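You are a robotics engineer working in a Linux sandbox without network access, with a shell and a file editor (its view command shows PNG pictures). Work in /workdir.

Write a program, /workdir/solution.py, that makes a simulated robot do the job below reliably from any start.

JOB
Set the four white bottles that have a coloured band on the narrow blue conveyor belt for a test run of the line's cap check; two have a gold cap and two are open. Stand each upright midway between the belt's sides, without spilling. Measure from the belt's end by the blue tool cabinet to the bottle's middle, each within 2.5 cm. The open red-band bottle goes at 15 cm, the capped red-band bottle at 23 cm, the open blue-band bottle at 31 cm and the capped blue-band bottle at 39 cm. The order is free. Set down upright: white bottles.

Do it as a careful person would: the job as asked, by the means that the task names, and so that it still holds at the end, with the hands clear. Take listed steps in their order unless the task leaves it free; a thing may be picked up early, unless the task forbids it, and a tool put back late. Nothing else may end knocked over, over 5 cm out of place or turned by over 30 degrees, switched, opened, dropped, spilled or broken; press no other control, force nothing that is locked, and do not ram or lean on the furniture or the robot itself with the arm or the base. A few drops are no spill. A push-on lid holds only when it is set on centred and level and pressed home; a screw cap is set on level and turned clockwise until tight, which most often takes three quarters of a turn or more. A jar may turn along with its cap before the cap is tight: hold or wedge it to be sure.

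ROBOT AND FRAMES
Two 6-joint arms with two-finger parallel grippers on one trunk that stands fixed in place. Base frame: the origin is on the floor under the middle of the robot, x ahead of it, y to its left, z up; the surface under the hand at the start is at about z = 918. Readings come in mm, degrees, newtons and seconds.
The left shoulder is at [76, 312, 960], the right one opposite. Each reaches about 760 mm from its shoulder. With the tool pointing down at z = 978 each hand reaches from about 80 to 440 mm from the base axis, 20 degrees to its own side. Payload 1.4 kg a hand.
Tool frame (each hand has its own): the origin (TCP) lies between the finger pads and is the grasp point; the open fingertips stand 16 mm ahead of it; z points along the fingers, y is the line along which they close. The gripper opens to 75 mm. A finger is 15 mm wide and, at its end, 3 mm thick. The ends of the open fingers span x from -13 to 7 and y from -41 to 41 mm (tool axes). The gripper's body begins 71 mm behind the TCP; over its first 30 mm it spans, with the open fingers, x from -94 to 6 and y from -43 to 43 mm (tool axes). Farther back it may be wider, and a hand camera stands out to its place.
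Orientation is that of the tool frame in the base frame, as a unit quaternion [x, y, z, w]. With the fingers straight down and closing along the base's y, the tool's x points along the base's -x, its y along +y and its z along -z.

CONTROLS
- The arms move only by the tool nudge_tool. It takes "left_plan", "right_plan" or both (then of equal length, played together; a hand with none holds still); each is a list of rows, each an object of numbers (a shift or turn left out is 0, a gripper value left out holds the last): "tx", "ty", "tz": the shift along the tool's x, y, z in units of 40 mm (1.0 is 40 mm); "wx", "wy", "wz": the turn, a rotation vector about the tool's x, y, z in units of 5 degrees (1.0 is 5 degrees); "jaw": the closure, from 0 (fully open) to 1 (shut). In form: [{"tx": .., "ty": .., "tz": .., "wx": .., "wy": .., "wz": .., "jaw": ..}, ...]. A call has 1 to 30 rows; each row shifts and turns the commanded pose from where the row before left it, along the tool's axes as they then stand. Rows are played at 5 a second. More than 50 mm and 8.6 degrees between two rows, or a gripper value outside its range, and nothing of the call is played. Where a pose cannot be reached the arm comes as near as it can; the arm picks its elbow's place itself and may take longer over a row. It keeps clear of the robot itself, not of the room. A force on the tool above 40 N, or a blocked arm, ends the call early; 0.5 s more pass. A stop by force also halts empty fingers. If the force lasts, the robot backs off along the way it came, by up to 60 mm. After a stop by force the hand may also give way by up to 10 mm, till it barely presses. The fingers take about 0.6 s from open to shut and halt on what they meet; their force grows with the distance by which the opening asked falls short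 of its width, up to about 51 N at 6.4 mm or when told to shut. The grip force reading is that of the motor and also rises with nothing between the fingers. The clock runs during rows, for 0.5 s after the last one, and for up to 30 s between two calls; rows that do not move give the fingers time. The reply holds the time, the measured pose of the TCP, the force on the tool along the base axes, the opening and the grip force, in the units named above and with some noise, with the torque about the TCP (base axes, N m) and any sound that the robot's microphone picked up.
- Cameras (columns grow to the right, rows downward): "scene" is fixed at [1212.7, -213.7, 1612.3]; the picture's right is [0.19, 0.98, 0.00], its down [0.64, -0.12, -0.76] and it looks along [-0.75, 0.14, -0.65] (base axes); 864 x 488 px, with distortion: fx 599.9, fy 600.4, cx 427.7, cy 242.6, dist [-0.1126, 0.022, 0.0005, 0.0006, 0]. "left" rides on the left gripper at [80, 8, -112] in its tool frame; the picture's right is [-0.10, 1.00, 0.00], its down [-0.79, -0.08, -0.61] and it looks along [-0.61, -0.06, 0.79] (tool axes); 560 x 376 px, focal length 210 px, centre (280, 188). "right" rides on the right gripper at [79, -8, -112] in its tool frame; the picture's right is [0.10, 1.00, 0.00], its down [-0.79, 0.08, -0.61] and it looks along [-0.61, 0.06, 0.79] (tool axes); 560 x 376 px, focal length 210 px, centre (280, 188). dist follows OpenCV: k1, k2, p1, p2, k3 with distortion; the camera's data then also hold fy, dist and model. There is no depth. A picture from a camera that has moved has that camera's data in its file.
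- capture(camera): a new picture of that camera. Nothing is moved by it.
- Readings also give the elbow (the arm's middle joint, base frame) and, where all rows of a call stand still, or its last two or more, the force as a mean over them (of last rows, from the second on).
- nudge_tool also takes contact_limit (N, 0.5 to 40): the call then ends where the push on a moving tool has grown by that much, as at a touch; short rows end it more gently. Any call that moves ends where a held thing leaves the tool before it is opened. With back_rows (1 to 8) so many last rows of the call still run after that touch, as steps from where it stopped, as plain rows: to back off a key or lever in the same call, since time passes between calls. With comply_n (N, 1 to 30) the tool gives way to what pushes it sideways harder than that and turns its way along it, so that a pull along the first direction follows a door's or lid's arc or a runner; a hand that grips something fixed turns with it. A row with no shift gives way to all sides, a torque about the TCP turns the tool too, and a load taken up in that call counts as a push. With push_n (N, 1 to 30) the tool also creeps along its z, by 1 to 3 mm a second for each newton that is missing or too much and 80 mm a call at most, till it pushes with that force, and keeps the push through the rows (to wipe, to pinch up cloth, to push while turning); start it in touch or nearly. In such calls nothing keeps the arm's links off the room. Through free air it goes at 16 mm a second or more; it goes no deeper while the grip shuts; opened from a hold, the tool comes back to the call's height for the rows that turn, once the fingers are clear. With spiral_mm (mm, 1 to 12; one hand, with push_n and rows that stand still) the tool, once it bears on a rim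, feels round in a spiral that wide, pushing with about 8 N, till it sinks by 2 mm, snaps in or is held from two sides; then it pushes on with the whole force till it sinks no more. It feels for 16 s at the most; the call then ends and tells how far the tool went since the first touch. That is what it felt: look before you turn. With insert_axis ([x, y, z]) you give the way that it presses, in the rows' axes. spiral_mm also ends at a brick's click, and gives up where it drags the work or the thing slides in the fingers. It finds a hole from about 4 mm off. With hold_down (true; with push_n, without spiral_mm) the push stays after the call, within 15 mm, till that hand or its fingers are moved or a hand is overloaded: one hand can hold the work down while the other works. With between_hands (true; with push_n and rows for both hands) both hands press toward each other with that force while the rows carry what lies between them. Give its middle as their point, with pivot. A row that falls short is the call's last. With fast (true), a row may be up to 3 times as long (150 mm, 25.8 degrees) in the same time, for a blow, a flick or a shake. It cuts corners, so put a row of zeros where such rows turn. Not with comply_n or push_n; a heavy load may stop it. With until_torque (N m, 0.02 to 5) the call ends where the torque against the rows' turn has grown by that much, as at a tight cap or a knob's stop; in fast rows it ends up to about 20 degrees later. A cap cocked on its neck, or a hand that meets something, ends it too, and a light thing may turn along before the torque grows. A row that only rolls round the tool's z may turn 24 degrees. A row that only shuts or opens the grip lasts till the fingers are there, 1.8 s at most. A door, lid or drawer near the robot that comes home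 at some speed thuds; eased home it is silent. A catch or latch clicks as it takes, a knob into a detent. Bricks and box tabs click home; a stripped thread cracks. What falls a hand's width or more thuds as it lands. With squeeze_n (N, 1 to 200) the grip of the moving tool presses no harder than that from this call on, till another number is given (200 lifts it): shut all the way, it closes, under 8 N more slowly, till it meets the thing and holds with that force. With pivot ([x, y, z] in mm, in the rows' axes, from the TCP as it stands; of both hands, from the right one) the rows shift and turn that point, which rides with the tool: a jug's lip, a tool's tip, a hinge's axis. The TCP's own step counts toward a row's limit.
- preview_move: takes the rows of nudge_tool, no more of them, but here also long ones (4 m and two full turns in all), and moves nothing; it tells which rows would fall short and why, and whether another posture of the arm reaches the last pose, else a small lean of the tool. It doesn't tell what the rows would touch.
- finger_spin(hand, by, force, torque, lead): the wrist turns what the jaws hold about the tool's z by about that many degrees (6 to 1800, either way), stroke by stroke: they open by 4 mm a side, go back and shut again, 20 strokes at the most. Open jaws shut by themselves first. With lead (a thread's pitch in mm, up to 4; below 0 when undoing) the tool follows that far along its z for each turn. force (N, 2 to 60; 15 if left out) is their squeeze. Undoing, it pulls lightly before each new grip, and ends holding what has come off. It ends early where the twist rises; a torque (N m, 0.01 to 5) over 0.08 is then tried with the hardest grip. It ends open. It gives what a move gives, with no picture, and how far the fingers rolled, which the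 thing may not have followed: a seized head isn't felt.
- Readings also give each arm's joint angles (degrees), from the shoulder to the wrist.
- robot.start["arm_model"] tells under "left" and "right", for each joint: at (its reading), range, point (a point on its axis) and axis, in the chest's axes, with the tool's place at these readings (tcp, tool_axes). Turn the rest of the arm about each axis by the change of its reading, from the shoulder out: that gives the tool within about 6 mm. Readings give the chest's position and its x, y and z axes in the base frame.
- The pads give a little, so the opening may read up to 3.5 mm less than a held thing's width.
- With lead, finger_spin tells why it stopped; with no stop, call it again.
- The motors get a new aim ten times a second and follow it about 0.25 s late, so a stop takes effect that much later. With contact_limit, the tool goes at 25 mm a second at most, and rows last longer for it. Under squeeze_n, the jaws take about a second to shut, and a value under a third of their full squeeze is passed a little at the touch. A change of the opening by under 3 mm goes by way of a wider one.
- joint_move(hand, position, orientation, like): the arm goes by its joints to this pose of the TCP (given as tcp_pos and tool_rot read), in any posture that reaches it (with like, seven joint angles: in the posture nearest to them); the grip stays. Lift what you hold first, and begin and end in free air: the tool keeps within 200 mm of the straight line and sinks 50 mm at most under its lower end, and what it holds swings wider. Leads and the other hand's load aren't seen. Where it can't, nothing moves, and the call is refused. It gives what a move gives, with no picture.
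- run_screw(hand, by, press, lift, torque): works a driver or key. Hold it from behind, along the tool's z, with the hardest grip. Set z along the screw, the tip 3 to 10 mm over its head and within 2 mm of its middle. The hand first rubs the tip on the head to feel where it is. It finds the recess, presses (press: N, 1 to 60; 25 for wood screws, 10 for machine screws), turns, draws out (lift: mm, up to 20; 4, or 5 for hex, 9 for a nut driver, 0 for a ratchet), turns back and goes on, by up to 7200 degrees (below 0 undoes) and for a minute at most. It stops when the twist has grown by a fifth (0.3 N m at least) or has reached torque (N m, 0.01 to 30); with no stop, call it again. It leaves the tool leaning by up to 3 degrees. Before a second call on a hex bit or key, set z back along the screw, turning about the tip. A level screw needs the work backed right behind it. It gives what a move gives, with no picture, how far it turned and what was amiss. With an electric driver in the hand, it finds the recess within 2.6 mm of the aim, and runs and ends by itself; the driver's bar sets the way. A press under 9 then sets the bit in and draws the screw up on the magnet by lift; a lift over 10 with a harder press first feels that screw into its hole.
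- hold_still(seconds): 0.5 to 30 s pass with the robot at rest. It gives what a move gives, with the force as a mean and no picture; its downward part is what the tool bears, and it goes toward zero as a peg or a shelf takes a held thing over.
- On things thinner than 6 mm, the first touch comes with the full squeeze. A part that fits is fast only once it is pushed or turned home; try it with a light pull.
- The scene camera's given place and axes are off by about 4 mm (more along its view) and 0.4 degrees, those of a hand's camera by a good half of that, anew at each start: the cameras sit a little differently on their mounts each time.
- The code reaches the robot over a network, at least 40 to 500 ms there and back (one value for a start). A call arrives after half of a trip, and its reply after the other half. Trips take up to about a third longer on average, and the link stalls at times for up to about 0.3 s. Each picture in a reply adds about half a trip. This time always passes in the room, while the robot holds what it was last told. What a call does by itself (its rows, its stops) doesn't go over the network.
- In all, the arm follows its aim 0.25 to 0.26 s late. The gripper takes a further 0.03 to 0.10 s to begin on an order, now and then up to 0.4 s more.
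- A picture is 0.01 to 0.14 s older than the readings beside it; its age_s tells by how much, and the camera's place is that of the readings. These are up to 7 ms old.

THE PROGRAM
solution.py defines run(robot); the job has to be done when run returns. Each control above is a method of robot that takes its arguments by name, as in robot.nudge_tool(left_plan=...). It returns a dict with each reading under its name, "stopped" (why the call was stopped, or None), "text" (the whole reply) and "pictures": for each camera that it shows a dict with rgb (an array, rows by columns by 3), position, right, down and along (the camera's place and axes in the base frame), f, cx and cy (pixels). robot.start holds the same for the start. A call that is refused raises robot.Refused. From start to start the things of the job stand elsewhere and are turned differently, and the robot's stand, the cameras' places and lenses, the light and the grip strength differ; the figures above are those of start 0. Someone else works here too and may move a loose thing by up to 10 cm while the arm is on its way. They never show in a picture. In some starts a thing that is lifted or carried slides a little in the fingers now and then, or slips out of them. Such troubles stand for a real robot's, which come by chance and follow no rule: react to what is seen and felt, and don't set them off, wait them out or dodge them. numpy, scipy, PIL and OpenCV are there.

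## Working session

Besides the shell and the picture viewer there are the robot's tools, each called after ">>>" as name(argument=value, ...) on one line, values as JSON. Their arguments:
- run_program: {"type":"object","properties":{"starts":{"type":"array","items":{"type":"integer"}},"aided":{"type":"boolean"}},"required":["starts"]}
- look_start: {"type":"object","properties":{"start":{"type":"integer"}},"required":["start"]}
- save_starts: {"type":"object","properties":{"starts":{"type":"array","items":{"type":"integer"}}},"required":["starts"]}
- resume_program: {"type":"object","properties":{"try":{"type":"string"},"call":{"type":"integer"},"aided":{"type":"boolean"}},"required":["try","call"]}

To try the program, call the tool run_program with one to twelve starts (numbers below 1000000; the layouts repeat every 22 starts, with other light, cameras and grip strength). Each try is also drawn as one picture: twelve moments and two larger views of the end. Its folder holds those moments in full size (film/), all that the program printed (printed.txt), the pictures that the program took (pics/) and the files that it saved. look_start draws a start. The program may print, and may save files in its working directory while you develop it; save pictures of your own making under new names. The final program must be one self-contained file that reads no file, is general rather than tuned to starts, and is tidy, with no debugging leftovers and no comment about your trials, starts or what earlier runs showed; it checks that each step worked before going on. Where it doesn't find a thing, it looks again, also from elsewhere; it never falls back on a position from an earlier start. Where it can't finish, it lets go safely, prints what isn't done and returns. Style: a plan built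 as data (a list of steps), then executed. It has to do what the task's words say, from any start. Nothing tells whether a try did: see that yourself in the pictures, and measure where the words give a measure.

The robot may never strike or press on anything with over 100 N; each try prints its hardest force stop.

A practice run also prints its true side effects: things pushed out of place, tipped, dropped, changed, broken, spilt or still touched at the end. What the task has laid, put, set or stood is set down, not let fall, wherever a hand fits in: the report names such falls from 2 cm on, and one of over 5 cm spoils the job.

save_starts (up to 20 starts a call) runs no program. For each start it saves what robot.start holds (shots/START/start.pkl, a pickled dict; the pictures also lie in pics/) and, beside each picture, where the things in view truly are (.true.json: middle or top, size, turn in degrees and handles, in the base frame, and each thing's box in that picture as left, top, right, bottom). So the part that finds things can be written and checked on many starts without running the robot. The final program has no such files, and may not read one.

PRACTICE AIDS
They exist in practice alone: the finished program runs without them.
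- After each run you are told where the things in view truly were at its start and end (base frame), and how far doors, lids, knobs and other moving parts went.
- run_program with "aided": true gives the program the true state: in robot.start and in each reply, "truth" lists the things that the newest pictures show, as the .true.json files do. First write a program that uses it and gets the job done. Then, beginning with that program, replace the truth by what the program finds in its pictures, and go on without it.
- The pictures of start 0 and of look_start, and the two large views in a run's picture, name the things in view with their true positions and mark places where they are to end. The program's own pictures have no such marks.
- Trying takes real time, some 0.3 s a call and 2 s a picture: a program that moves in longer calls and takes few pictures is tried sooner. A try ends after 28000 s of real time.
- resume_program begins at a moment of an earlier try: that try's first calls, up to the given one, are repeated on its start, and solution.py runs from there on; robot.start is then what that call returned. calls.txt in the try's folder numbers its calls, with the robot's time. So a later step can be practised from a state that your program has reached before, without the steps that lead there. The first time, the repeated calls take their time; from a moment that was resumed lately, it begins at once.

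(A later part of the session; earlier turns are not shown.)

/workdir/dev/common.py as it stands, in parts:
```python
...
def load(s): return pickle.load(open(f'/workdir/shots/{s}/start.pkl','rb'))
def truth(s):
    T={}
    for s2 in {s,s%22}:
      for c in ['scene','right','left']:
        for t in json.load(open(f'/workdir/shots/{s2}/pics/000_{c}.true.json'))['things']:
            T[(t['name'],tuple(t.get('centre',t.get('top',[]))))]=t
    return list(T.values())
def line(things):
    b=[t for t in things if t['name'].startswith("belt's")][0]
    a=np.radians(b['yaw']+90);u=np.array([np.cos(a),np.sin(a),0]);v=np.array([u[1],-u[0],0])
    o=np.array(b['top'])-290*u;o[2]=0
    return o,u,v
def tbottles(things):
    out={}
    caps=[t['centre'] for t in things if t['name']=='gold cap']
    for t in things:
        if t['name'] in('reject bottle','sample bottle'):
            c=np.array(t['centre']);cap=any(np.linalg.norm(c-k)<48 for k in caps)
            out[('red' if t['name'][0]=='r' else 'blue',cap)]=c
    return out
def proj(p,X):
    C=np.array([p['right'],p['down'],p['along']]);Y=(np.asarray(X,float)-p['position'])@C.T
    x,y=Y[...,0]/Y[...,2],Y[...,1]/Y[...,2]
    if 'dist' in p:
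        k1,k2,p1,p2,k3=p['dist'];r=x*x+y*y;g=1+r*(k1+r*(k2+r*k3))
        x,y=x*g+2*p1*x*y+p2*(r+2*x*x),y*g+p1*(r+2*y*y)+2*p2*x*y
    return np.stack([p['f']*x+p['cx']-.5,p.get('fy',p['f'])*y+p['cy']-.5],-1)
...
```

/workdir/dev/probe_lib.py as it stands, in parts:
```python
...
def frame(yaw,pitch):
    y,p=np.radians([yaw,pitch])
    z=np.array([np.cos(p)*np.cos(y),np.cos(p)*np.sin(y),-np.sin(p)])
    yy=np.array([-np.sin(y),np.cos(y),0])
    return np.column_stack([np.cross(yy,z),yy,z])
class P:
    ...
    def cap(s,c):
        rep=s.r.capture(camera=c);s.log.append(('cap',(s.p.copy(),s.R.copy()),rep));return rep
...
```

View /workdir/dev/v.png

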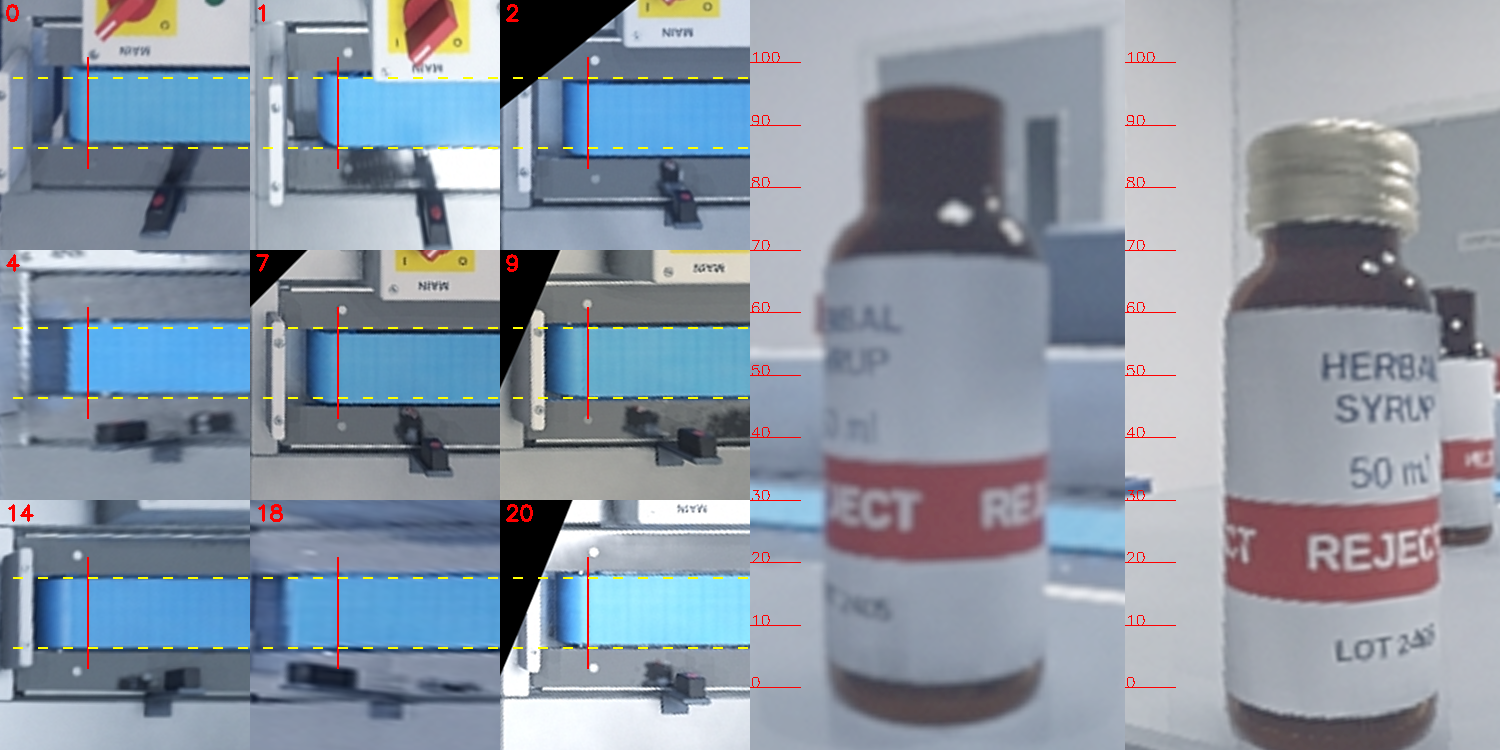

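```bash
cd /workdir; cat > dev/overlay.py <<'E'
import sys;sys.path.insert(0,'/workdir/dev')
from common import *
from manh import manh
BOX=dict(sensor=(68,92,30,66,972),endstop=(-45,-30,-45,45,950),gatearm=(412,500,46,70,962),gatehandle=(440,456,50,66,1045),
 panel=(15,480,-265,-70,975),counter=(150,265,-130,-80,1015),lampbase=(530,730,140,340,938),lampswitch=(545,580,162,198,965),lampback=(530,730,310,345,1110),rail=(-110,-80,-100,390,935))
def draw(s,crop,k):
    d=load(s);o,u,v=line(truth(s));p=d['pictures']['scene']
    im=cv2.resize(p['rgb'],None,fx=k,fy=k,interpolation=cv2.INTER_CUBIC)
    P=lambda X:tuple(((proj(p,X)+.5)*k).astype(int).tolist())
    for n,(u0,u1,v0,v1,z) in BOX.items():
        c=[(u0,v0),(u1,v0),(u1,v1),(u0,v1)]
        for i in range(4):
            a=o+c[i][0]*u+c[i][1]*v;b=o+c[i-1][0]*u+c[i-1][1]*v
            for A,B in[(a+[0,0,z],b+[0,0,z]),(a+[0,0,918],a+[0,0,z])]: cv2.line(im,P(A),P(B),(255,0,255),1)
    x0,y0,w,h=crop
    return im[int(y0*k):int(y0*k)+h,int(x0*k):int(x0*k)+w]
if __name__=='__main__':
    ims=[draw(13,(130,150,860,480),1.4),draw(15,(170,80,860,480),1.4),draw(18,(230,180,860,480),2),draw(14,(130,50,860,480),1.15)]
    cv2.imwrite('/workdir/dev/v.png',np.vstack([np.hstack(ims[:2]),np.hstack(ims[2:])])[...,::-1])
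E
python3 - <<'E'
import sys;sys.path.insert(0,'/workdir/dev')
from overlay import *
ims=[]
for s,c,k in [(13,(130,150,860,470),1.4),(15,(170,80,860,470),1.4),(18,(230,180,860,470),2),(6,(60,140,860,470),1.35)]:
    im=draw(s,c,k);ims.append(cv2.copyMakeBorder(im,0,470-im.shape[0],0,860-im.shape[1],0))
cv2.imwrite('/workdir/dev/v.png',np.vstack([np.hstack(ims[:2]),np.hstack(ims[2:])])[...,::-1])
E
```

```text
(no output)
```

View /workdir/dev/v.png

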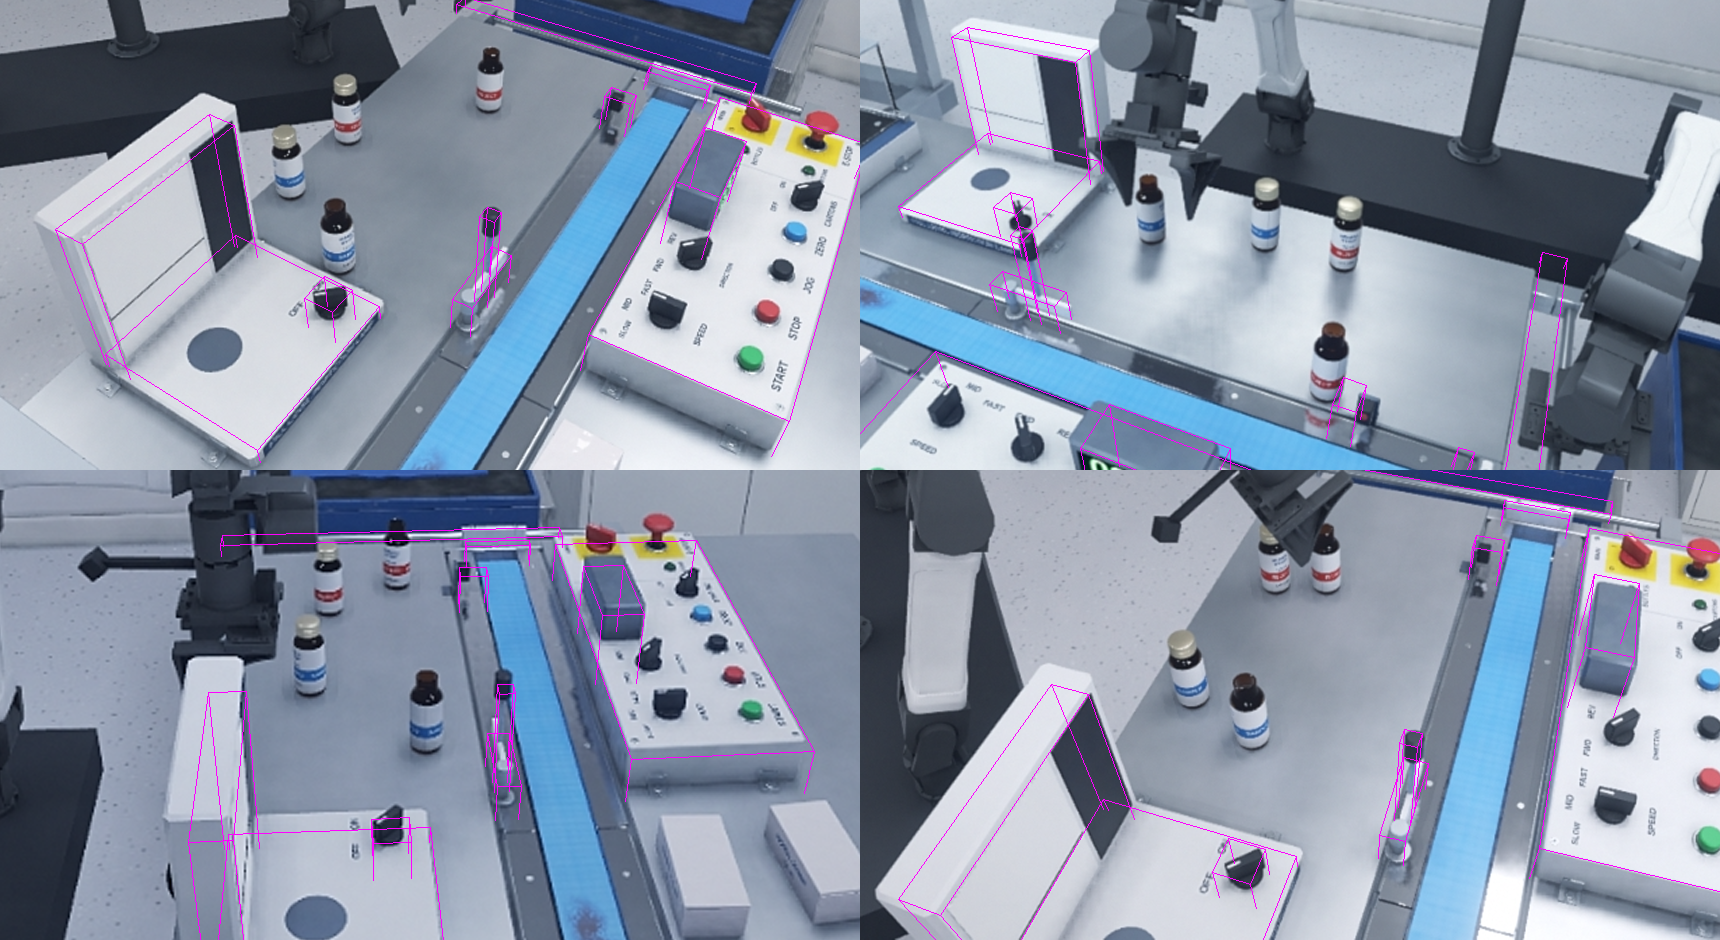

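```bash
mkdir -p /workdir/dev/src; cd /workdir/dev/src; cat > a_head.py <<'E'
"""Stand the four banded bottles on the conveyor belt for a test run of the cap check.

The belt and the bottles are found in the scene picture and in the hand's pictures. A plan, a
list of steps, is made from what was seen and then executed. Every step checks its own result;
when a check fails, the robot looks again and makes a new plan for what is left.

Lengths are in mm and angles in degrees. The belt's frame has its origin under the axis of the
end roller: u runs along the belt, away from the cabinet, v across it, towards the robot.
"""
import itertools
from collections import namedtuple

import cv2
import numpy as np
from scipy import ndimage, optimize, sparse
from scipy.sparse.csgraph import dijkstra
from scipy.spatial.transform import Rotation

# ---------------------------------------------------------------- the job and its things

Kind = namedtuple("Kind", "colour capped")
GOALS = {Kind("red", False): 150.0, Kind("red", True): 230.0,
         Kind("blue", False): 310.0, Kind("blue", True): 390.0}

UP = np.array([0.0, 0.0, 1.0])
TABLE_Z, BELT_Z = 918.0, 920.0
BELT_HALF_WIDTH, ROLLER_RADIUS = 28.0, 20.0

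BODY_RADIUS, NECK_RADIUS, CAP_RADIUS = 17.5, 11.3, 14.0
LABEL, BAND = (7.0, 67.6), (24.2, 38.2)     # lower and upper edge, above the bottle's foot
SHOULDER_HEIGHT, BOTTLE_HEIGHT = 76.0, 96.0


def name_of(kind):
    return f"{'capped' if kind.capped else 'open'} {kind.colour}-band bottle"


def unit(vectors):
    return vectors / np.maximum(np.linalg.norm(vectors, axis=-1, keepdims=True), 1e-9)


def level_direction(yaw):
    yaw = np.radians(yaw)
    return np.stack([np.cos(yaw), np.sin(yaw), np.zeros_like(yaw)], -1)


def bearing(vectors):
    return np.degrees(np.arctan2(vectors[..., 1], vectors[..., 0]))


def turn(rotation_vector):
    return Rotation.from_rotvec(rotation_vector, degrees=True).as_matrix()


def turn_of(matrix):
    return Rotation.from_matrix(matrix).as_rotvec(degrees=True)


def grid(*axes):
    return np.stack(np.meshgrid(*axes, indexing="ij"), -1).reshape(-1, len(axes)).astype(float)


class Belt:
    """The belt's frame; heights stay those of the base frame."""

    def __init__(self, end, yaw):
        self.end, self.yaw = np.array([end[0], end[1], 0.0]), yaw
        self.axes = np.array([level_direction(yaw), level_direction(yaw - 90.0), UP])

    def to_base(self, points):
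        return self.end + np.asarray(points, float) @ self.axes

    def from_base(self, points):
        return (np.asarray(points, float) - self.end) @ self.axes.T

    def shifted(self, along=0.0, across=0.0):
        return Belt(self.to_base([along, across, 0.0]), self.yaw)

E
cat > b_vision.py <<'E'

# ---------------------------------------------------------------- pictures

class View:
    """A picture with its camera, and colour measures that don't depend on the light."""

    def __init__(self, picture):
        self.rgb = np.asarray(picture["rgb"], np.uint8)
        self.position = np.array(picture["position"], float)
        self.axes = np.array([picture["right"], picture["down"], picture["along"]], float)
        self.focal = np.array([picture["f"], picture.get("fy", picture["f"])], float)
        self.centre = np.array([picture["cx"], picture["cy"]], float) - 0.5
        self.distortion = picture.get("dist")
        rgb = self.rgb.astype(np.float32)
        plain = rgb[(rgb.min(-1) > 40) & (rgb.max(-1) < 245)]
        if len(plain) > 1000:                                   # most of the room is grey
            rgb /= np.median(plain / plain.mean(-1, keepdims=True), axis=0)
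        r, g, b = np.moveaxis(rgb, -1, 0)
        self.white, self.bright = rgb.min(-1), rgb.max(-1)
        self.tint = {"red": (r - np.maximum(g, b)) / (self.bright + 20),
                     "blue": (b - r) / (self.bright + 20)}
        self.belt = np.maximum(np.minimum(b - r, 2.2 * (g - r)), 0)

    def project(self, points):
        """Pixels of base-frame points; NaN for those that the lens cannot show."""
        local = (points - self.position) @ self.axes.T
        xy = local[..., :2] / np.where(local[..., 2:] > 5, local[..., 2:], np.nan)
        if self.distortion is not None:
            k1, k2, p1, p2, k3 = self.distortion
            x, y = xy[..., 0], xy[..., 1]
            r2 = x * x + y * y
            gain = np.where(r2 < 2, 1 + r2 * (k1 + r2 * (k2 + r2 * k3)), np.nan)
            xy = np.stack([x * gain + 2 * p1 * x * y + p2 * (r2 + 2 * x * x),
                           y * gain + p1 * (r2 + 2 * y * y) + 2 * p2 * x * y], -1)
        return xy * self.focal + self.centre

    @staticmethod
    def sample(channel, pixels):
        """Values of a channel at these pixels; NaN outside the picture."""
        pixels = np.nan_to_num(pixels, nan=-9.0)
        return ndimage.map_coordinates(channel, [pixels[..., 1], pixels[..., 0]], order=1, cval=np.nan)

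    def rotate(self, rotation, pivot):
        self.axes = self.axes @ rotation.T
        self.position = pivot + rotation @ (self.position - pivot)


def mean_seen(values, default=0.0):
    """Mean over the last axis of what lies inside the picture."""
    count = np.isfinite(values).sum(-1)
    return np.where(count > 0, np.nansum(values, -1) / np.maximum(count, 1), default)


def room_rotation(view, belt_yaw, hidden, spread):
    """The small turn that lines up the picture's straight edges with the room's three axes.

    It is looked for within some three times `spread` degrees. Edges inside the outline of
    the points `hidden`, the hand's own, are left out.
    """
    grey = cv2.cvtColor(view.rgb, cv2.COLOR_RGB2GRAY)
    found = cv2.createLineSegmentDetector().detect(grey)[0]
    if found is None:
        return np.eye(3)
    ends = found.reshape(-1, 2, 2).astype(float)
    outline = view.project(hidden)
    outline = cv2.convexHull(outline[np.isfinite(outline).all(1)].astype(np.float32))
    length = np.linalg.norm(ends[:, 0] - ends[:, 1], axis=1)
    keep = (length > 14) & np.array([cv2.pointPolygonTest(outline, tuple(middle), True) < -4
                                     for middle in ends.mean(1)])
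    ends, length = ends[keep], length[keep]
    rays = np.concatenate([(ends - view.centre) / view.focal, np.ones((len(ends), 2, 1))], -1) @ view.axes
    normals = unit(np.cross(rays[:, 0], rays[:, 1]))
    room = Belt(np.zeros(3), belt_yaw).axes
    steps = np.arange(-3 * spread, 3 * spread + 0.1, 1.0)
    guesses = grid(steps, steps, steps)
    misfit = np.abs(room @ turn(guesses) @ normals.T).min(1)
    support = np.exp(-(misfit / 0.015) ** 2) @ length - 25 * (guesses ** 2).sum(1) / spread ** 2
    rotation = turn(guesses[support.argmax()])
    for scale in (0.02, 0.015, 0.01, 0.01, 0.008, 0.008):
        turned = normals @ rotation.T
        axis = room[np.abs(turned @ room.T).argmin(1)]
        residual = (turned * axis).sum(1)
        slope = np.radians(np.cross(turned, axis))
        weight = np.minimum(length, 100) ** 2 / (1 + (residual / scale) ** 2) ** 2 / 0.3 ** 2
        normal_matrix = slope.T @ (slope * weight[:, None]) + np.eye(3) / spread ** 2
        gradient = slope.T @ (weight * residual) + turn_of(rotation) / spread ** 2
        rotation = turn(-np.linalg.solve(normal_matrix, gradient)) @ rotation
    return rotation


def find_edges(view, channel, points, tangents, falling, reach, signed=True):
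    """Where `channel` drops most steeply across an expected edge, towards `falling`.

    Gives the edge's normals in the picture, the offsets along them and the contrast found.
    """
    pixels = view.project(points)
    normals = unit(view.project(points + tangents) - pixels)[:, ::-1] * [1, -1]
    normals *= np.sign(((view.project(points + falling) - pixels) * normals).sum(1))[:, None]
    offsets = np.arange(-reach - 2.0, reach + 2.1, 0.5)
    profiles = view.sample(channel, pixels[:, None] + offsets[:, None] * normals[:, None])
    drop = np.nan_to_num(profiles[:, :-4] - profiles[:, 4:])
    drop = np.where(np.reshape(signed, (-1, 1)), drop, np.abs(drop))
    offsets = offsets[2:-2]
    best = (drop * np.exp(-0.5 * (offsets / (1.5 * reach)) ** 2))[:, 2:-2].argmax(1) + 2
    before, peak, after = (drop[np.arange(len(drop)), best + k] for k in (-2, 0, 2))
    shift = np.clip(0.5 * (after - before) / np.maximum(2 * peak - before - after, 1e-6), -1, 1)
    return np.nan_to_num(normals), offsets[best] + shift, np.maximum(peak, 0)


def robust_step(slopes, offsets, weights, state, spread, scale):
    """Least-squares change of `state` that outliers don't pull on; `spread` is its prior."""
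    step, prior = np.zeros(len(state)), 1 / np.square(spread)
    for width in (3 * scale, 2 * scale, scale, scale):
        trust = weights / (1 + ((offsets - slopes @ step) / width) ** 2) ** 2
        normal_matrix = slopes.T @ (slopes * trust[:, None]) + np.diag(prior)
        step = np.linalg.solve(normal_matrix, slopes.T @ (trust * offsets) - prior * state)
    return step, offsets - slopes @ step, np.sqrt(np.diag(np.linalg.inv(normal_matrix)))


def pixel_slopes(view, points, normals, motions):
    """How far each edge point moves along its normal for each of these small motions."""
    pixels = view.project(points)
    return np.nan_to_num(np.stack([((view.project(points + 0.1 * motion) - pixels) * normals).sum(1) / 0.1
                                   for motion in motions], 1))


# ---------------------------------------------------------------- bottles in a picture

Sighting = namedtuple("Sighting", "colour gold foot axis quality height_doubt")


def on_bottle(view, feet, axes, spots):
    """Points (height, radius, angle from the side that faces the camera) on bottles."""
    feet, axes = np.broadcast_arrays(np.atleast_2d(feet), np.atleast_2d(axes))
    side = unit(np.cross(axes, view.position - feet))
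    front = np.cross(side, axes)
    height, radius, angle = spots[:, 0], spots[:, 1], np.radians(spots[:, 2])
    local = np.stack([radius * np.cos(angle), radius * np.sin(angle), height], 1)
    return feet[:, None] + local @ np.stack([front, side, axes], 1)


def band_scores(view, feet, axes):
    """By colour, how much the picture looks like a banded bottle at each of these poses."""
    def pixels(heights, radius, angles):
        return view.project(on_bottle(view, feet, axes, grid(heights, [radius], angles)))

    def tinted(colour, where, default=0.0):
        return mean_seen(np.clip(view.sample(view.tint[colour], where) / 0.35, 0, 1), default)

    band = pixels([BAND[0] + 3, BAND[1] - 3], BODY_RADIUS, [-52, -24, 0, 24, 52])
    upper = pixels([BAND[1] + 6, LABEL[1] - 5], BODY_RADIUS, [-45, 0, 45])
    lower = pixels([BAND[0] - 7], BODY_RADIUS, [-45, 0, 45])
    beside = pixels([np.mean(BAND)], BODY_RADIUS + 5, [-90, 90])
    glass = pixels([LABEL[1] + 5], BODY_RADIUS - 1.5, [-35, 0, 35])
    paper = mean_seen(view.sample(view.white, upper))
    dark = np.clip((paper - mean_seen(view.sample(view.bright, glass), 255)) / (0.4 * paper + 10), 0, 1)
    whole = np.isfinite(view.sample(view.white, band)).mean(-1)
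    return {colour: whole * dark * (tinted(colour, band) - 0.7 * tinted(colour, upper)
                                    - 0.5 * tinted(colour, lower) - 0.25 * tinted(colour, beside))
            for colour in view.tint}


def gold_share(view, foot, axis):
    """From 0 for a dark open neck to 1 for a bright cap."""
    def median(channel, spots):
        values = view.sample(channel, view.project(on_bottle(view, foot, axis, spots)))
        return np.median(values[np.isfinite(values)]) if np.isfinite(values).any() else np.nan

    top = median(view.bright, grid([86, 89, 92], [NECK_RADIUS], [-40, -20, 0, 20, 40]))
    paper = median(view.bright, grid([44, 54, 63], [BODY_RADIUS], [-40, -20, 0, 20, 40]))
    return float(np.nan_to_num(np.clip((top / (paper + 1) - 0.4) / 0.25, 0, 1), nan=0.5))


def bottle_edges(view, foot, axis, capped):
    """The edges of label and band and the bottle's outline, as find_edges takes them."""
    distance = np.linalg.norm(np.cross(axis, view.position - foot))
    rings = grid(LABEL + BAND, [BODY_RADIUS], np.linspace(-62, 62, 15))
    darker_above = np.isin(rings[:, 0], (LABEL[1], BAND[0]))
    top_radius = CAP_RADIUS if capped else NECK_RADIUS
    outline = np.vstack([grid([11, 16, 21, 27, 30, 33, 36, 43, 49, 55, 61], [BODY_RADIUS], [-1, 1]),
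                         grid([84, 87, 90], [top_radius], [-1, 1])])
    outline[:, 2] *= np.degrees(np.arccos(np.minimum(outline[:, 1] / distance, 1)))
    dark_inside = ((outline[:, 0] > BAND[0]) & (outline[:, 0] < BAND[1])) | (outline[:, 1] == NECK_RADIUS)
    spots = np.vstack([rings, outline])
    tangent = np.vstack([np.tile([0, 0, 3.0], (len(rings), 1)), np.tile([1.0, 0, 0], (len(outline), 1))])
    falling = np.vstack([np.outer(np.where(darker_above, 1, -1), [1.0, 0, 0]),
                         np.tile([0, -1.0, 0], (len(outline), 1))])
    points, along, across = (on_bottle(view, foot, axis, spots + d)[0] for d in (0, tangent, falling))
    return points, along - points, across - points, np.r_[np.ones(len(rings), bool), dark_inside], len(rings)


def fit_bottle(view, colour, foot, axis=UP, height_spread=0.1, tilt_spread=0.01):
    """Refine a bottle's pose on its edges; a spread tells how far height or tilt may be off."""
    first_middle, first_axis = foot + 40 * axis, axis
    sideways = unit(np.cross(axis, view.position - foot))
    tilt_axes = np.array([sideways, np.cross(sideways, axis)])
    spread = np.array([30, 30, height_spread, tilt_spread, tilt_spread, 0.3])
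    state = np.zeros(6)                                         # shift, tilt, glare of the white
    pixels_per_mm = view.focal[0] / np.linalg.norm(first_middle - view.position)
    for reach_mm in (4.0, 3.0, 2.0, 1.5, 1.5):
        capped = gold_share(view, foot, axis) > 0.5
        points, tangents, falling, signed, on_rings = bottle_edges(view, foot, axis, capped)
        reach = max(1.5, round(2 * reach_mm * pixels_per_mm) / 2)
        normals, offsets, contrast = find_edges(view, view.white, points, tangents, falling, reach, signed)
        strength = np.clip(contrast / (0.6 * np.percentile(contrast, 75) + 5), 0, 1) ** 2
        arms = points - (first_middle + state[:3])
        motions = list(np.eye(3)) + [np.radians(np.cross(about, arms)) for about in tilt_axes]
        slopes = np.column_stack([pixel_slopes(view, points, normals, motions), signed])
        step, residuals, doubt = robust_step(slopes, offsets - state[5] * signed, strength / 0.5 ** 2,
                                             state, spread, reach / 3)
        state += step
        axis = turn(state[3:5] @ tilt_axes) @ first_axis
        foot = first_middle + state[:3] - 40 * axis
    agreeing = (np.abs(residuals) < 0.6 + 0.2 * pixels_per_mm) & (strength > 0.2)
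    return Sighting(colour, gold_share(view, foot, axis), foot, axis, agreeing[:on_rings].mean(), doubt[2])


def find_bottles(view, feet, axes=UP, **spreads):
    """The banded bottles that the picture shows at any of these poses, the clearest first."""
    feet, axes = np.broadcast_arrays(feet, axes)
    middles = feet + np.mean(BAND) * axes
    sightings = []
    for colour, tint in view.tint.items():
        nearby = np.flatnonzero(view.sample(cv2.dilate(tint, np.ones((7, 7))), view.project(middles)) > 0.25)
        if not len(nearby):
            continue
        scores = band_scores(view, feet[nearby], axes[nearby])[colour]
        rays = unit(middles[nearby] - view.position)
        for _ in range(5):
            best = scores.argmax()
            if scores[best] < 0.3:
                break
            sighting = fit_bottle(view, colour, feet[nearby[best]], axes[nearby[best]], **spreads)
            if sighting.quality > 0.4:
                sightings.append(sighting)
            off_ray = np.linalg.norm(np.cross(middles[nearby[best]] - view.position, rays), axis=1)
            scores[off_ray < 15] = 0
    distinct = []
    for sighting in sorted(sightings, key=lambda s: -s.quality):
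        if all(np.linalg.norm(sighting.foot - other.foot) > 25 for other in distinct):
            distinct.append(sighting)
    return distinct


# ---------------------------------------------------------------- the belt in a picture

def belt_mask(view):
    return ((view.belt > 0.25 * view.bright + 8) & (view.bright > 70)).astype(np.float32)


def find_belt_line(view):
    """The strip of belt colour as wide as the belt, as a frame whose end is not yet known."""
    floor = grid(np.arange(100, 1200, 4), np.arange(-1100, 1100, 4), [BELT_Z])
    blue = floor[view.sample(belt_mask(view), view.project(floor)) > 0.5]
    strip = np.r_[np.full(7, -1.0), np.ones(14), np.full(7, -1.0)]
    best_count, best = 700, None                                # 700 cells are 20 cm of belt
    for yaw in np.arange(-175.0, -5.0, 0.5):
        counts, borders = np.histogram(blue @ level_direction(yaw + 90), np.arange(200, 1200, 4))
        response = np.convolve(counts, strip, "same")
        if response.max() > best_count:
            best_count = response.max()
            best = Belt(borders[response.argmax()] * level_direction(yaw + 90), yaw)
    return best


def fit_belt(view, belt, along, height_spread=0.1, yaw_spread=0.01):
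    """Fit the belt's two sides at the places `along`; gives the frame, its height and the support."""
    spots = grid(along, [-BELT_HALF_WIDTH, BELT_HALF_WIDTH], [BELT_Z])
    state, middle = np.zeros(3), np.mean(along)                 # across, up, yaw
    spread = np.array([20.0, height_spread, yaw_spread])
    lever = np.radians(middle - spots[:, :1]) * belt.axes[1]
    motions = [belt.axes[1], UP, lever]
    outward = np.sign(spots[:, 1:2]) * belt.axes[1]
    for reach in (16.0, 6.0, 3.0, 2.0):
        points = belt.to_base(spots) + sum(amount * motion for amount, motion in zip(state, motions))
        normals, offsets, contrast = find_edges(view, view.belt, points, belt.axes[0], outward, reach)
        strength = np.clip(contrast / (0.6 * np.percentile(contrast, 85) + 10), 0, 1) ** 2
        step, residuals, _ = robust_step(pixel_slopes(view, points, normals, motions), offsets,
                                         strength / 0.5 ** 2, state, spread, reach / 4)
        state += step
    agreeing = ((np.abs(residuals) < 1.0) & (strength > 0.25)).reshape(-1, 2)
    end = belt.to_base([0.0, state[0] + np.radians(state[2]) * middle, 0.0])
    return Belt(end, belt.yaw + state[2]), BELT_Z + state[1], agreeing.sum(0).min()


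def find_belt_end(view, belt):
    """How far along this frame the belt's end roller lies, or None if the picture cuts it off."""
    along = np.arange(-1200.0, 1200.0, 1.0)
    lanes = view.project(belt.to_base(grid(along, np.linspace(-20, 20, 9), [BELT_Z]))).reshape(len(along), -1, 2)
    blue = np.nan_to_num(view.sample(belt_mask(view), lanes)) > 0.5
    covered = ndimage.binary_opening(blue.sum(1) >= 3, np.ones(8))
    pieces, count = ndimage.label(ndimage.binary_closing(covered, np.ones(160)))
    if not count:
        return None
    first = np.flatnonzero(pieces == 1 + np.bincount(pieces[covered])[1:].argmax())[0]
    if not np.isfinite(view.sample(view.belt, lanes[max(first - 12, 0)])).all():
        return None
    camera = belt.from_base(view.position)
    slope = np.arctan2(camera[2] - BELT_Z, camera[0] - along[first])
    return along[first] + ROLLER_RADIUS * np.tan(min(slope, 2.1) / 2)   # the ray grazes the roller

E
cd /workdir; cat > dev/test_scene.py <<'E'
import sys,time;sys.path.insert(0,'/workdir/dev')
from common import *
exec(open('/workdir/dev/src/a_head.py').read()+open('/workdir/dev/src/b_vision.py').read())
np.set_printoptions(precision=0)
import os
starts=[int(a) for a in sys.argv[1:]] or sorted(int(s) for s in os.listdir('/workdir/shots'))
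for s in starts:
    d=load(s);T=truth(s);o,u,v=line(T);tb=tbottles(T);t0=time.time()
    view=View(d['pictures']['scene']);b=find_belt_line(view)
    if b is None: print(s,'NO BELT');continue
    e=find_belt_end(view,b)
    b=b.shifted(e if e is not None else b.from_base(o)[0])
    b,z,n=fit_belt(view,b,np.arange(0,900,8.),yaw_spread=1)
    e2=find_belt_end(view,b)
    if e2 is not None: b=b.shifted(e2)
    S=find_bottles(view,b.to_base(grid(np.arange(-60,600,3),np.arange(-30,410,3),[TABLE_Z])))
    out=[]
    for g in S:
        k=min(tb,key=lambda k:np.linalg.norm(tb[k][:2]-g.foot[:2]));err=g.foot-tb[k]
        ok=k[0]==g.colour and k[1]==(g.gold>.5) and np.linalg.norm(err[:2])<30
        rel=b.from_base(g.foot)[:2]-[(tb[k]-o)@u,(tb[k]-o)@v]
        out.append(f"{'' if ok else 'BAD'}{rel}q{g.quality:.1f}g{g.gold:.1f}")
    print(s,'end',None if e2 is None else round((b.end-o)@u),'v',round((b.to_base([270,0,0])-o)@v),'yaw %.1f'%(b.yaw-bearing(u)+360*(b.yaw-bearing(u)<-180)),n,'|',len(S),*out,'%.1fs'%(time.time()-t0))
E
python3 dev/test_scene.py | sed 's/\. / /g; s/\.\]/]/g; s/  */ /g'
```

```text
0 end None v -3 yaw -0.1 25 | 4 [-3 0]q1.0g0.0 [-3 1]q1.0g1.0 [-3 2]q0.9g1.0 [-3 1]q0.7g0.0 1.1s
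1 end 3 v -1 yaw 0.1 2 | 4 [1 0]q1.0g0.0 [1 0]q0.9g1.0 [1 0]q0.9g0.0 [1 0]q0.9g1.0 0.7s
2 end 1 v 3 yaw 0.3 2 | 2 [5 5]q0.9g0.0 [3 6]q0.9g1.0 0.6s
3 end -624 v 16 yaw 1.6 26 | 0 0.8s
4 end -630 v -6 yaw -0.2 38 | 0 0.8s
5 end 2 v -2 yaw 0.1 84 | 4 [1 1]q1.0g0.0 [-2 2]q0.9g1.0 [-3 1]q0.9g0.0 [-2 1]q0.9g1.0 0.6s
6 end -610 v -3 yaw -0.1 29 | 0 0.7s
7 end -5 v 5 yaw -0.2 111 | 4 [ 1 -1]q1.0g0.0 [ 3 -1]q0.9g0.0 [ 2 -1]q0.9g1.0 [ 2 -1]q0.9g1.0 0.6s
8 end 2 v 6 yaw 0.1 96 | 3 [-5 -2]q0.9g0.0 [-3 -3]q0.9g1.0 [-2 -3]q0.8g0.0 0.6s
9 end 2 v -2 yaw 0.3 80 | 4 [-7 -1]q1.0g1.0 [-8 -2]q1.0g1.0 [-9 -1]q1.0g0.0 [-6 -1]q0.9g0.0 0.6s
10 end -1 v 2 yaw 0.7 49 | 2 [-4 -5]q0.9g1.0 [-5 -4]q0.9g1.0 0.6s
11 end -606 v -7 yaw -1.0 26 | 0 0.8s
12 end None v -2 yaw 0.7 9 | 4 [ 1 -0]q1.0g1.0 [ 2 -0]q1.0g0.0 [ 2 -0]q1.0g1.0 [ 3 -0]q0.9g0.0 0.7s
13 end -629 v -6 yaw -0.6 25 | 0 0.6s
14 end -7 v 1 yaw -0.3 112 | 3 [-10 -3]q1.0g1.0 [-8 -3]q0.9g1.0 [-12 -3]q0.9g0.0 0.4s
15 end -8 v -4 yaw 0.5 65 | 4 [-3 -2]q0.9g1.0 [-2 -2]q0.9g1.0 [ 0 -1]q0.9g0.0 [-3 -1]q0.9g0.0 0.5s
16 end 8 v -16 yaw 0.6 97 | 4 [-12 -5]q0.9g1.0 [-12 -1]q0.9g0.0 [-9 -4]q0.9g1.0 [-7 -1]q0.9g0.0 0.6s
17 end 7 v -4 yaw -0.2 27 | 3 [-4 2]q1.0g1.0 [-4 2]q0.9g1.0 [-5 1]q0.7g0.0 0.6s
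18 end -665 v 8 yaw 0.9 36 | 0 0.8s
19 end 5 v 1 yaw 0.3 111 | 4 [-3 3]q1.0g1.0 [-4 3]q1.0g0.0 [-4 3]q0.9g1.0 [-4 3]q0.9g0.0 0.6s
20 end None v -3 yaw 0.0 12 | 2 [-3 0]q1.0g0.0 [-2 -1]q0.9g1.0 0.5s
21 end -7 v 1 yaw -0.1 65 | 3 [-2 -1]q0.9g1.0 [-2 -0]q0.7g1.0 [-3 -0]q0.6g0.0 0.6s
22 end -14 v -13 yaw 0.0 36 | 4 [ 3 -1]q1.0g0.0 [6 0]q0.9g0.0 [ 4 -1]q0.9g1.0 [ 3 -2]q0.7g1.0 0.6s
23 end 7 v -9 yaw 0.3 113 | 4 [-14 -0]q1.0g1.0 [-13 -0]q1.0g1.0 [-13 -0]q1.0g0.0 [-15 -0]q1.0g0.0 0.6s
24 end None v -5 yaw -0.1 112 | 3 [-10 1]q1.0g0.0 [-10 1]q0.9g1.0 [-10 1]q0.9g1.0 0.6s
25 end 0 v 2 yaw -0.1 113 | 3 [-1 -1]q0.9g1.0 [-2 -0]q0.9g0.0 [-1 -0]q0.9g1.0 0.6s
26 end -611 v -2 yaw -0.2 17 | 0 0.7s
27 end 3 v -1 yaw 0.3 111 | 4 [-5 2]q1.0g1.0 [-3 1]q1.0g0.0 [-4 3]q0.9g1.0 [-5 2]q0.9g0.0 0.6s
28 end 10 v 10 yaw 0.1 111 | 4 [1 3]q1.0g0.0 [-0 2]q0.9g0.0 [1 3]q0.9g1.0 [0 2]q0.8g1.0 0.6s
29 end None v -1 yaw -0.2 83 | 4 [-13 -3]q1.0g1.0 [-14 -1]q1.0g0.0 [-13 -2]q1.0g1.0 [-11 -2]q0.9g0.0 0.6s
30 end -590 v 8 yaw 0.3 46 | 0 0.7s
31 end 0 v 3 yaw -0.3 10 | 4 [0 2]q1.0g0.0 [-1 2]q0.9g1.0 [-1 2]q0.9g1.0 [-1 1]q0.9g0.0 0.6s
32 end -4 v 3 yaw 0.2 103 | 4 [-1 -1]q0.9g1.0 [-1 -0]q0.9g0.0 [-1 -1]q0.9g1.0 [-0 -1]q0.9g0.0 0.6s
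33 end -587 v 1 yaw 0.0 38 | 0 0.7s
34 end -3 v 0 yaw 0.1 110 | 4 [4 0]q1.0g0.0 [4 0]q0.9g1.0 [4 0]q0.9g0.0 [4 0]q0.9g1.0 0.6s
35 end None v -12 yaw 0.1 112 | 3 [-3 1]q0.9g0.0 [-5 2]q0.9g1.0 [-4 1]q0.8g1.0 0.5s
36 end -1 v 1 yaw 0.2 91 | 4 [-4 -2]q0.9g1.0 [-3 -2]q0.9g1.0 [-2 -2]q0.9g0.0 [-4 -1]q0.9g0.0 0.6s
37 end 15 v -4 yaw -0.1 1 | 4 [-11 3]q0.9g1.0 [-9 4]q0.9g0.0 [-10 2]q0.9g0.0 [-10 3]q0.6g1.0 0.6s
38 end 4 v -4 yaw 0.1 93 | 4 [-3 0]q1.0g0.0 [-3 -2]q0.9g1.0 [-2 -1]q0.9g1.0 [-2 -1]q0.9g0.0 0.6s
39 end 8 v -2 yaw 0.2 112 | 3 [-5 -0]q0.9g1.0 [-5 -0]q0.9g0.0 [-6 -0]q0.9g1.0 0.6s
```

```bash
cd /workdir; cat > dev/t2.py <<'E'
import sys,time;sys.path.insert(0,'/workdir/dev')
from common import *
exec(open('/workdir/dev/src/a_head.py').read()+open('/workdir/dev/src/b_vision.py').read())
np.set_printoptions(precision=2)
W=[];HB=[];HC=[]
for s in range(40):
    d=load(s);T=truth(s);o,u,v=line(T);view=View(d['pictures']['scene']);b=Belt(o,bearing(u))
    pts=lambda vv:b.to_base(grid(np.arange(500,600,4),[vv],[920]))
    e=[]
    for sg in(-1,1):
        n,off,c=find_edges(view,view.belt,pts(28*sg),b.axes[0],sg*b.axes[1],10)
        e.append(np.median(off/np.abs(pixel_slopes(view,pts(28*sg),n,[b.axes[1]])[:,0]+1e-9)))
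    W.append(56+sum(e))
    rgb=view.rgb.astype(np.float32);plain = rgb[(rgb.min(-1) > 40) & (rgb.max(-1) < 245)];rgb/=np.median(plain / plain.mean(-1, keepdims=True), axis=0)
    def col(P):
        px=view.project(P);c=np.nanmedian([view.sample(rgb[...,k],px) for k in range(3)],axis=1);return c
    c=col(b.to_base(grid(np.arange(20,500,5),[-5,5],[920])));HB.append([(c[1]-c[0])/(c[2]-c[0]),(c[2]-c[0])/c[2],c[2]])
    c=col(b.to_base(grid(np.arange(-600,-400,10),np.arange(20,250,10),[894])))
    if np.isfinite(c).all() and c[2]-c[0]>30:HC.append([(c[1]-c[0])/(c[2]-c[0]),(c[2]-c[0])/c[2],c[2]])
print(np.round(W,1));print('belt',np.percentile(HB,[0,10,50,90,100],axis=0).T);print('cloth',np.percentile(HC,[0,10,50,90,100],axis=0).T)
ims=[]
for s in [2,10,20,14,8]:
    d=load(s);T=truth(s);view=View(d['pictures']['scene'])
    for k,c in tbottles(T).items():
        feet=grid(np.arange(-21,22,3),np.arange(-21,22,3),[0])+[c[0],c[1],918]
        sc=band_scores(view,feet,UP)[k[0]];g=fit_bottle(view,k[0],feet[sc.argmax()])
        print(s,k,round(sc.max(),2),round(g.quality,2),end=' ; ')
        x,y=view.project(c).astype(int);ims.append(cv2.resize(view.rgb[y-40:y+40,x-22:x+22],None,fx=3.6,fy=3.6,interpolation=cv2.INTER_CUBIC))
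    print()
cv2.imwrite('dev/v.png',np.vstack([np.hstack(ims[:10]),np.hstack(ims[10:])])[...,::-1])
E
python3 dev/t2.py 2>&1 | grep -v -i warn
```

```text
  px=view.project(P);c=np.nanmedian([view.sample(rgb[...,k],px) for k in range(3)],axis=1);return c
[60.1 58.4 59.6 58.9 57.1 59.2 57.3 56.7 57.4 58.2 59.6 57.3 60.9 57.3 57.4 58.3 56.3 60.8 61.9 58.3 59.9 58.2 58.9 58.7 58.  57.8 58.  58.1 58.5 58.1 58.7 59.1 57.9 57.3 58.3 57.4 58.9 60.1 57.3
 58.6]
belt [[  0.59   0.63   0.66   0.69   0.88]
 [  0.4    0.48   0.53   0.56   0.58]
 [182.4  193.28 207.44 227.42 238.91]]
cloth [[  0.35   0.35   0.36   0.37   0.38]
 [  0.6    0.6    0.61   0.62   0.62]
 [127.88 137.5  154.16 165.57 170.08]]
2 ('blue', False) 0.7 0.95 ; 2 ('blue', True) 0.83 0.88 ; 2 ('red', True) 0.71 0.85 ; 2 ('red', False) 0.64 0.9 ; 
10 ('blue', False) 0.78 0.95 ; 10 ('blue', True) 0.77 0.87 ; 10 ('red', True) 0.69 0.92 ; 10 ('red', False) 0.74 0.88 ; 
20 ('blue', False) 0.91 0.97 ; 20 ('blue', True) 0.88 0.95 ; 20 ('red', True) 0.75 0.92 ; 20 ('red', False) 0.81 0.85 ; 
14 ('blue', False) 0.47 0.93 ; 14 ('blue', True) 0.56 0.97 ; 14 ('red', True) 0.65 0.93 ; 14 ('red', False) 0.58 0.92 ; 
8 ('blue', False) 0.68 0.93 ; 8 ('blue', True) 0.26 0.6 ; 8 ('red', True) 0.74 0.87 ; 8 ('red', False) 0.74 0.78 ; 
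```

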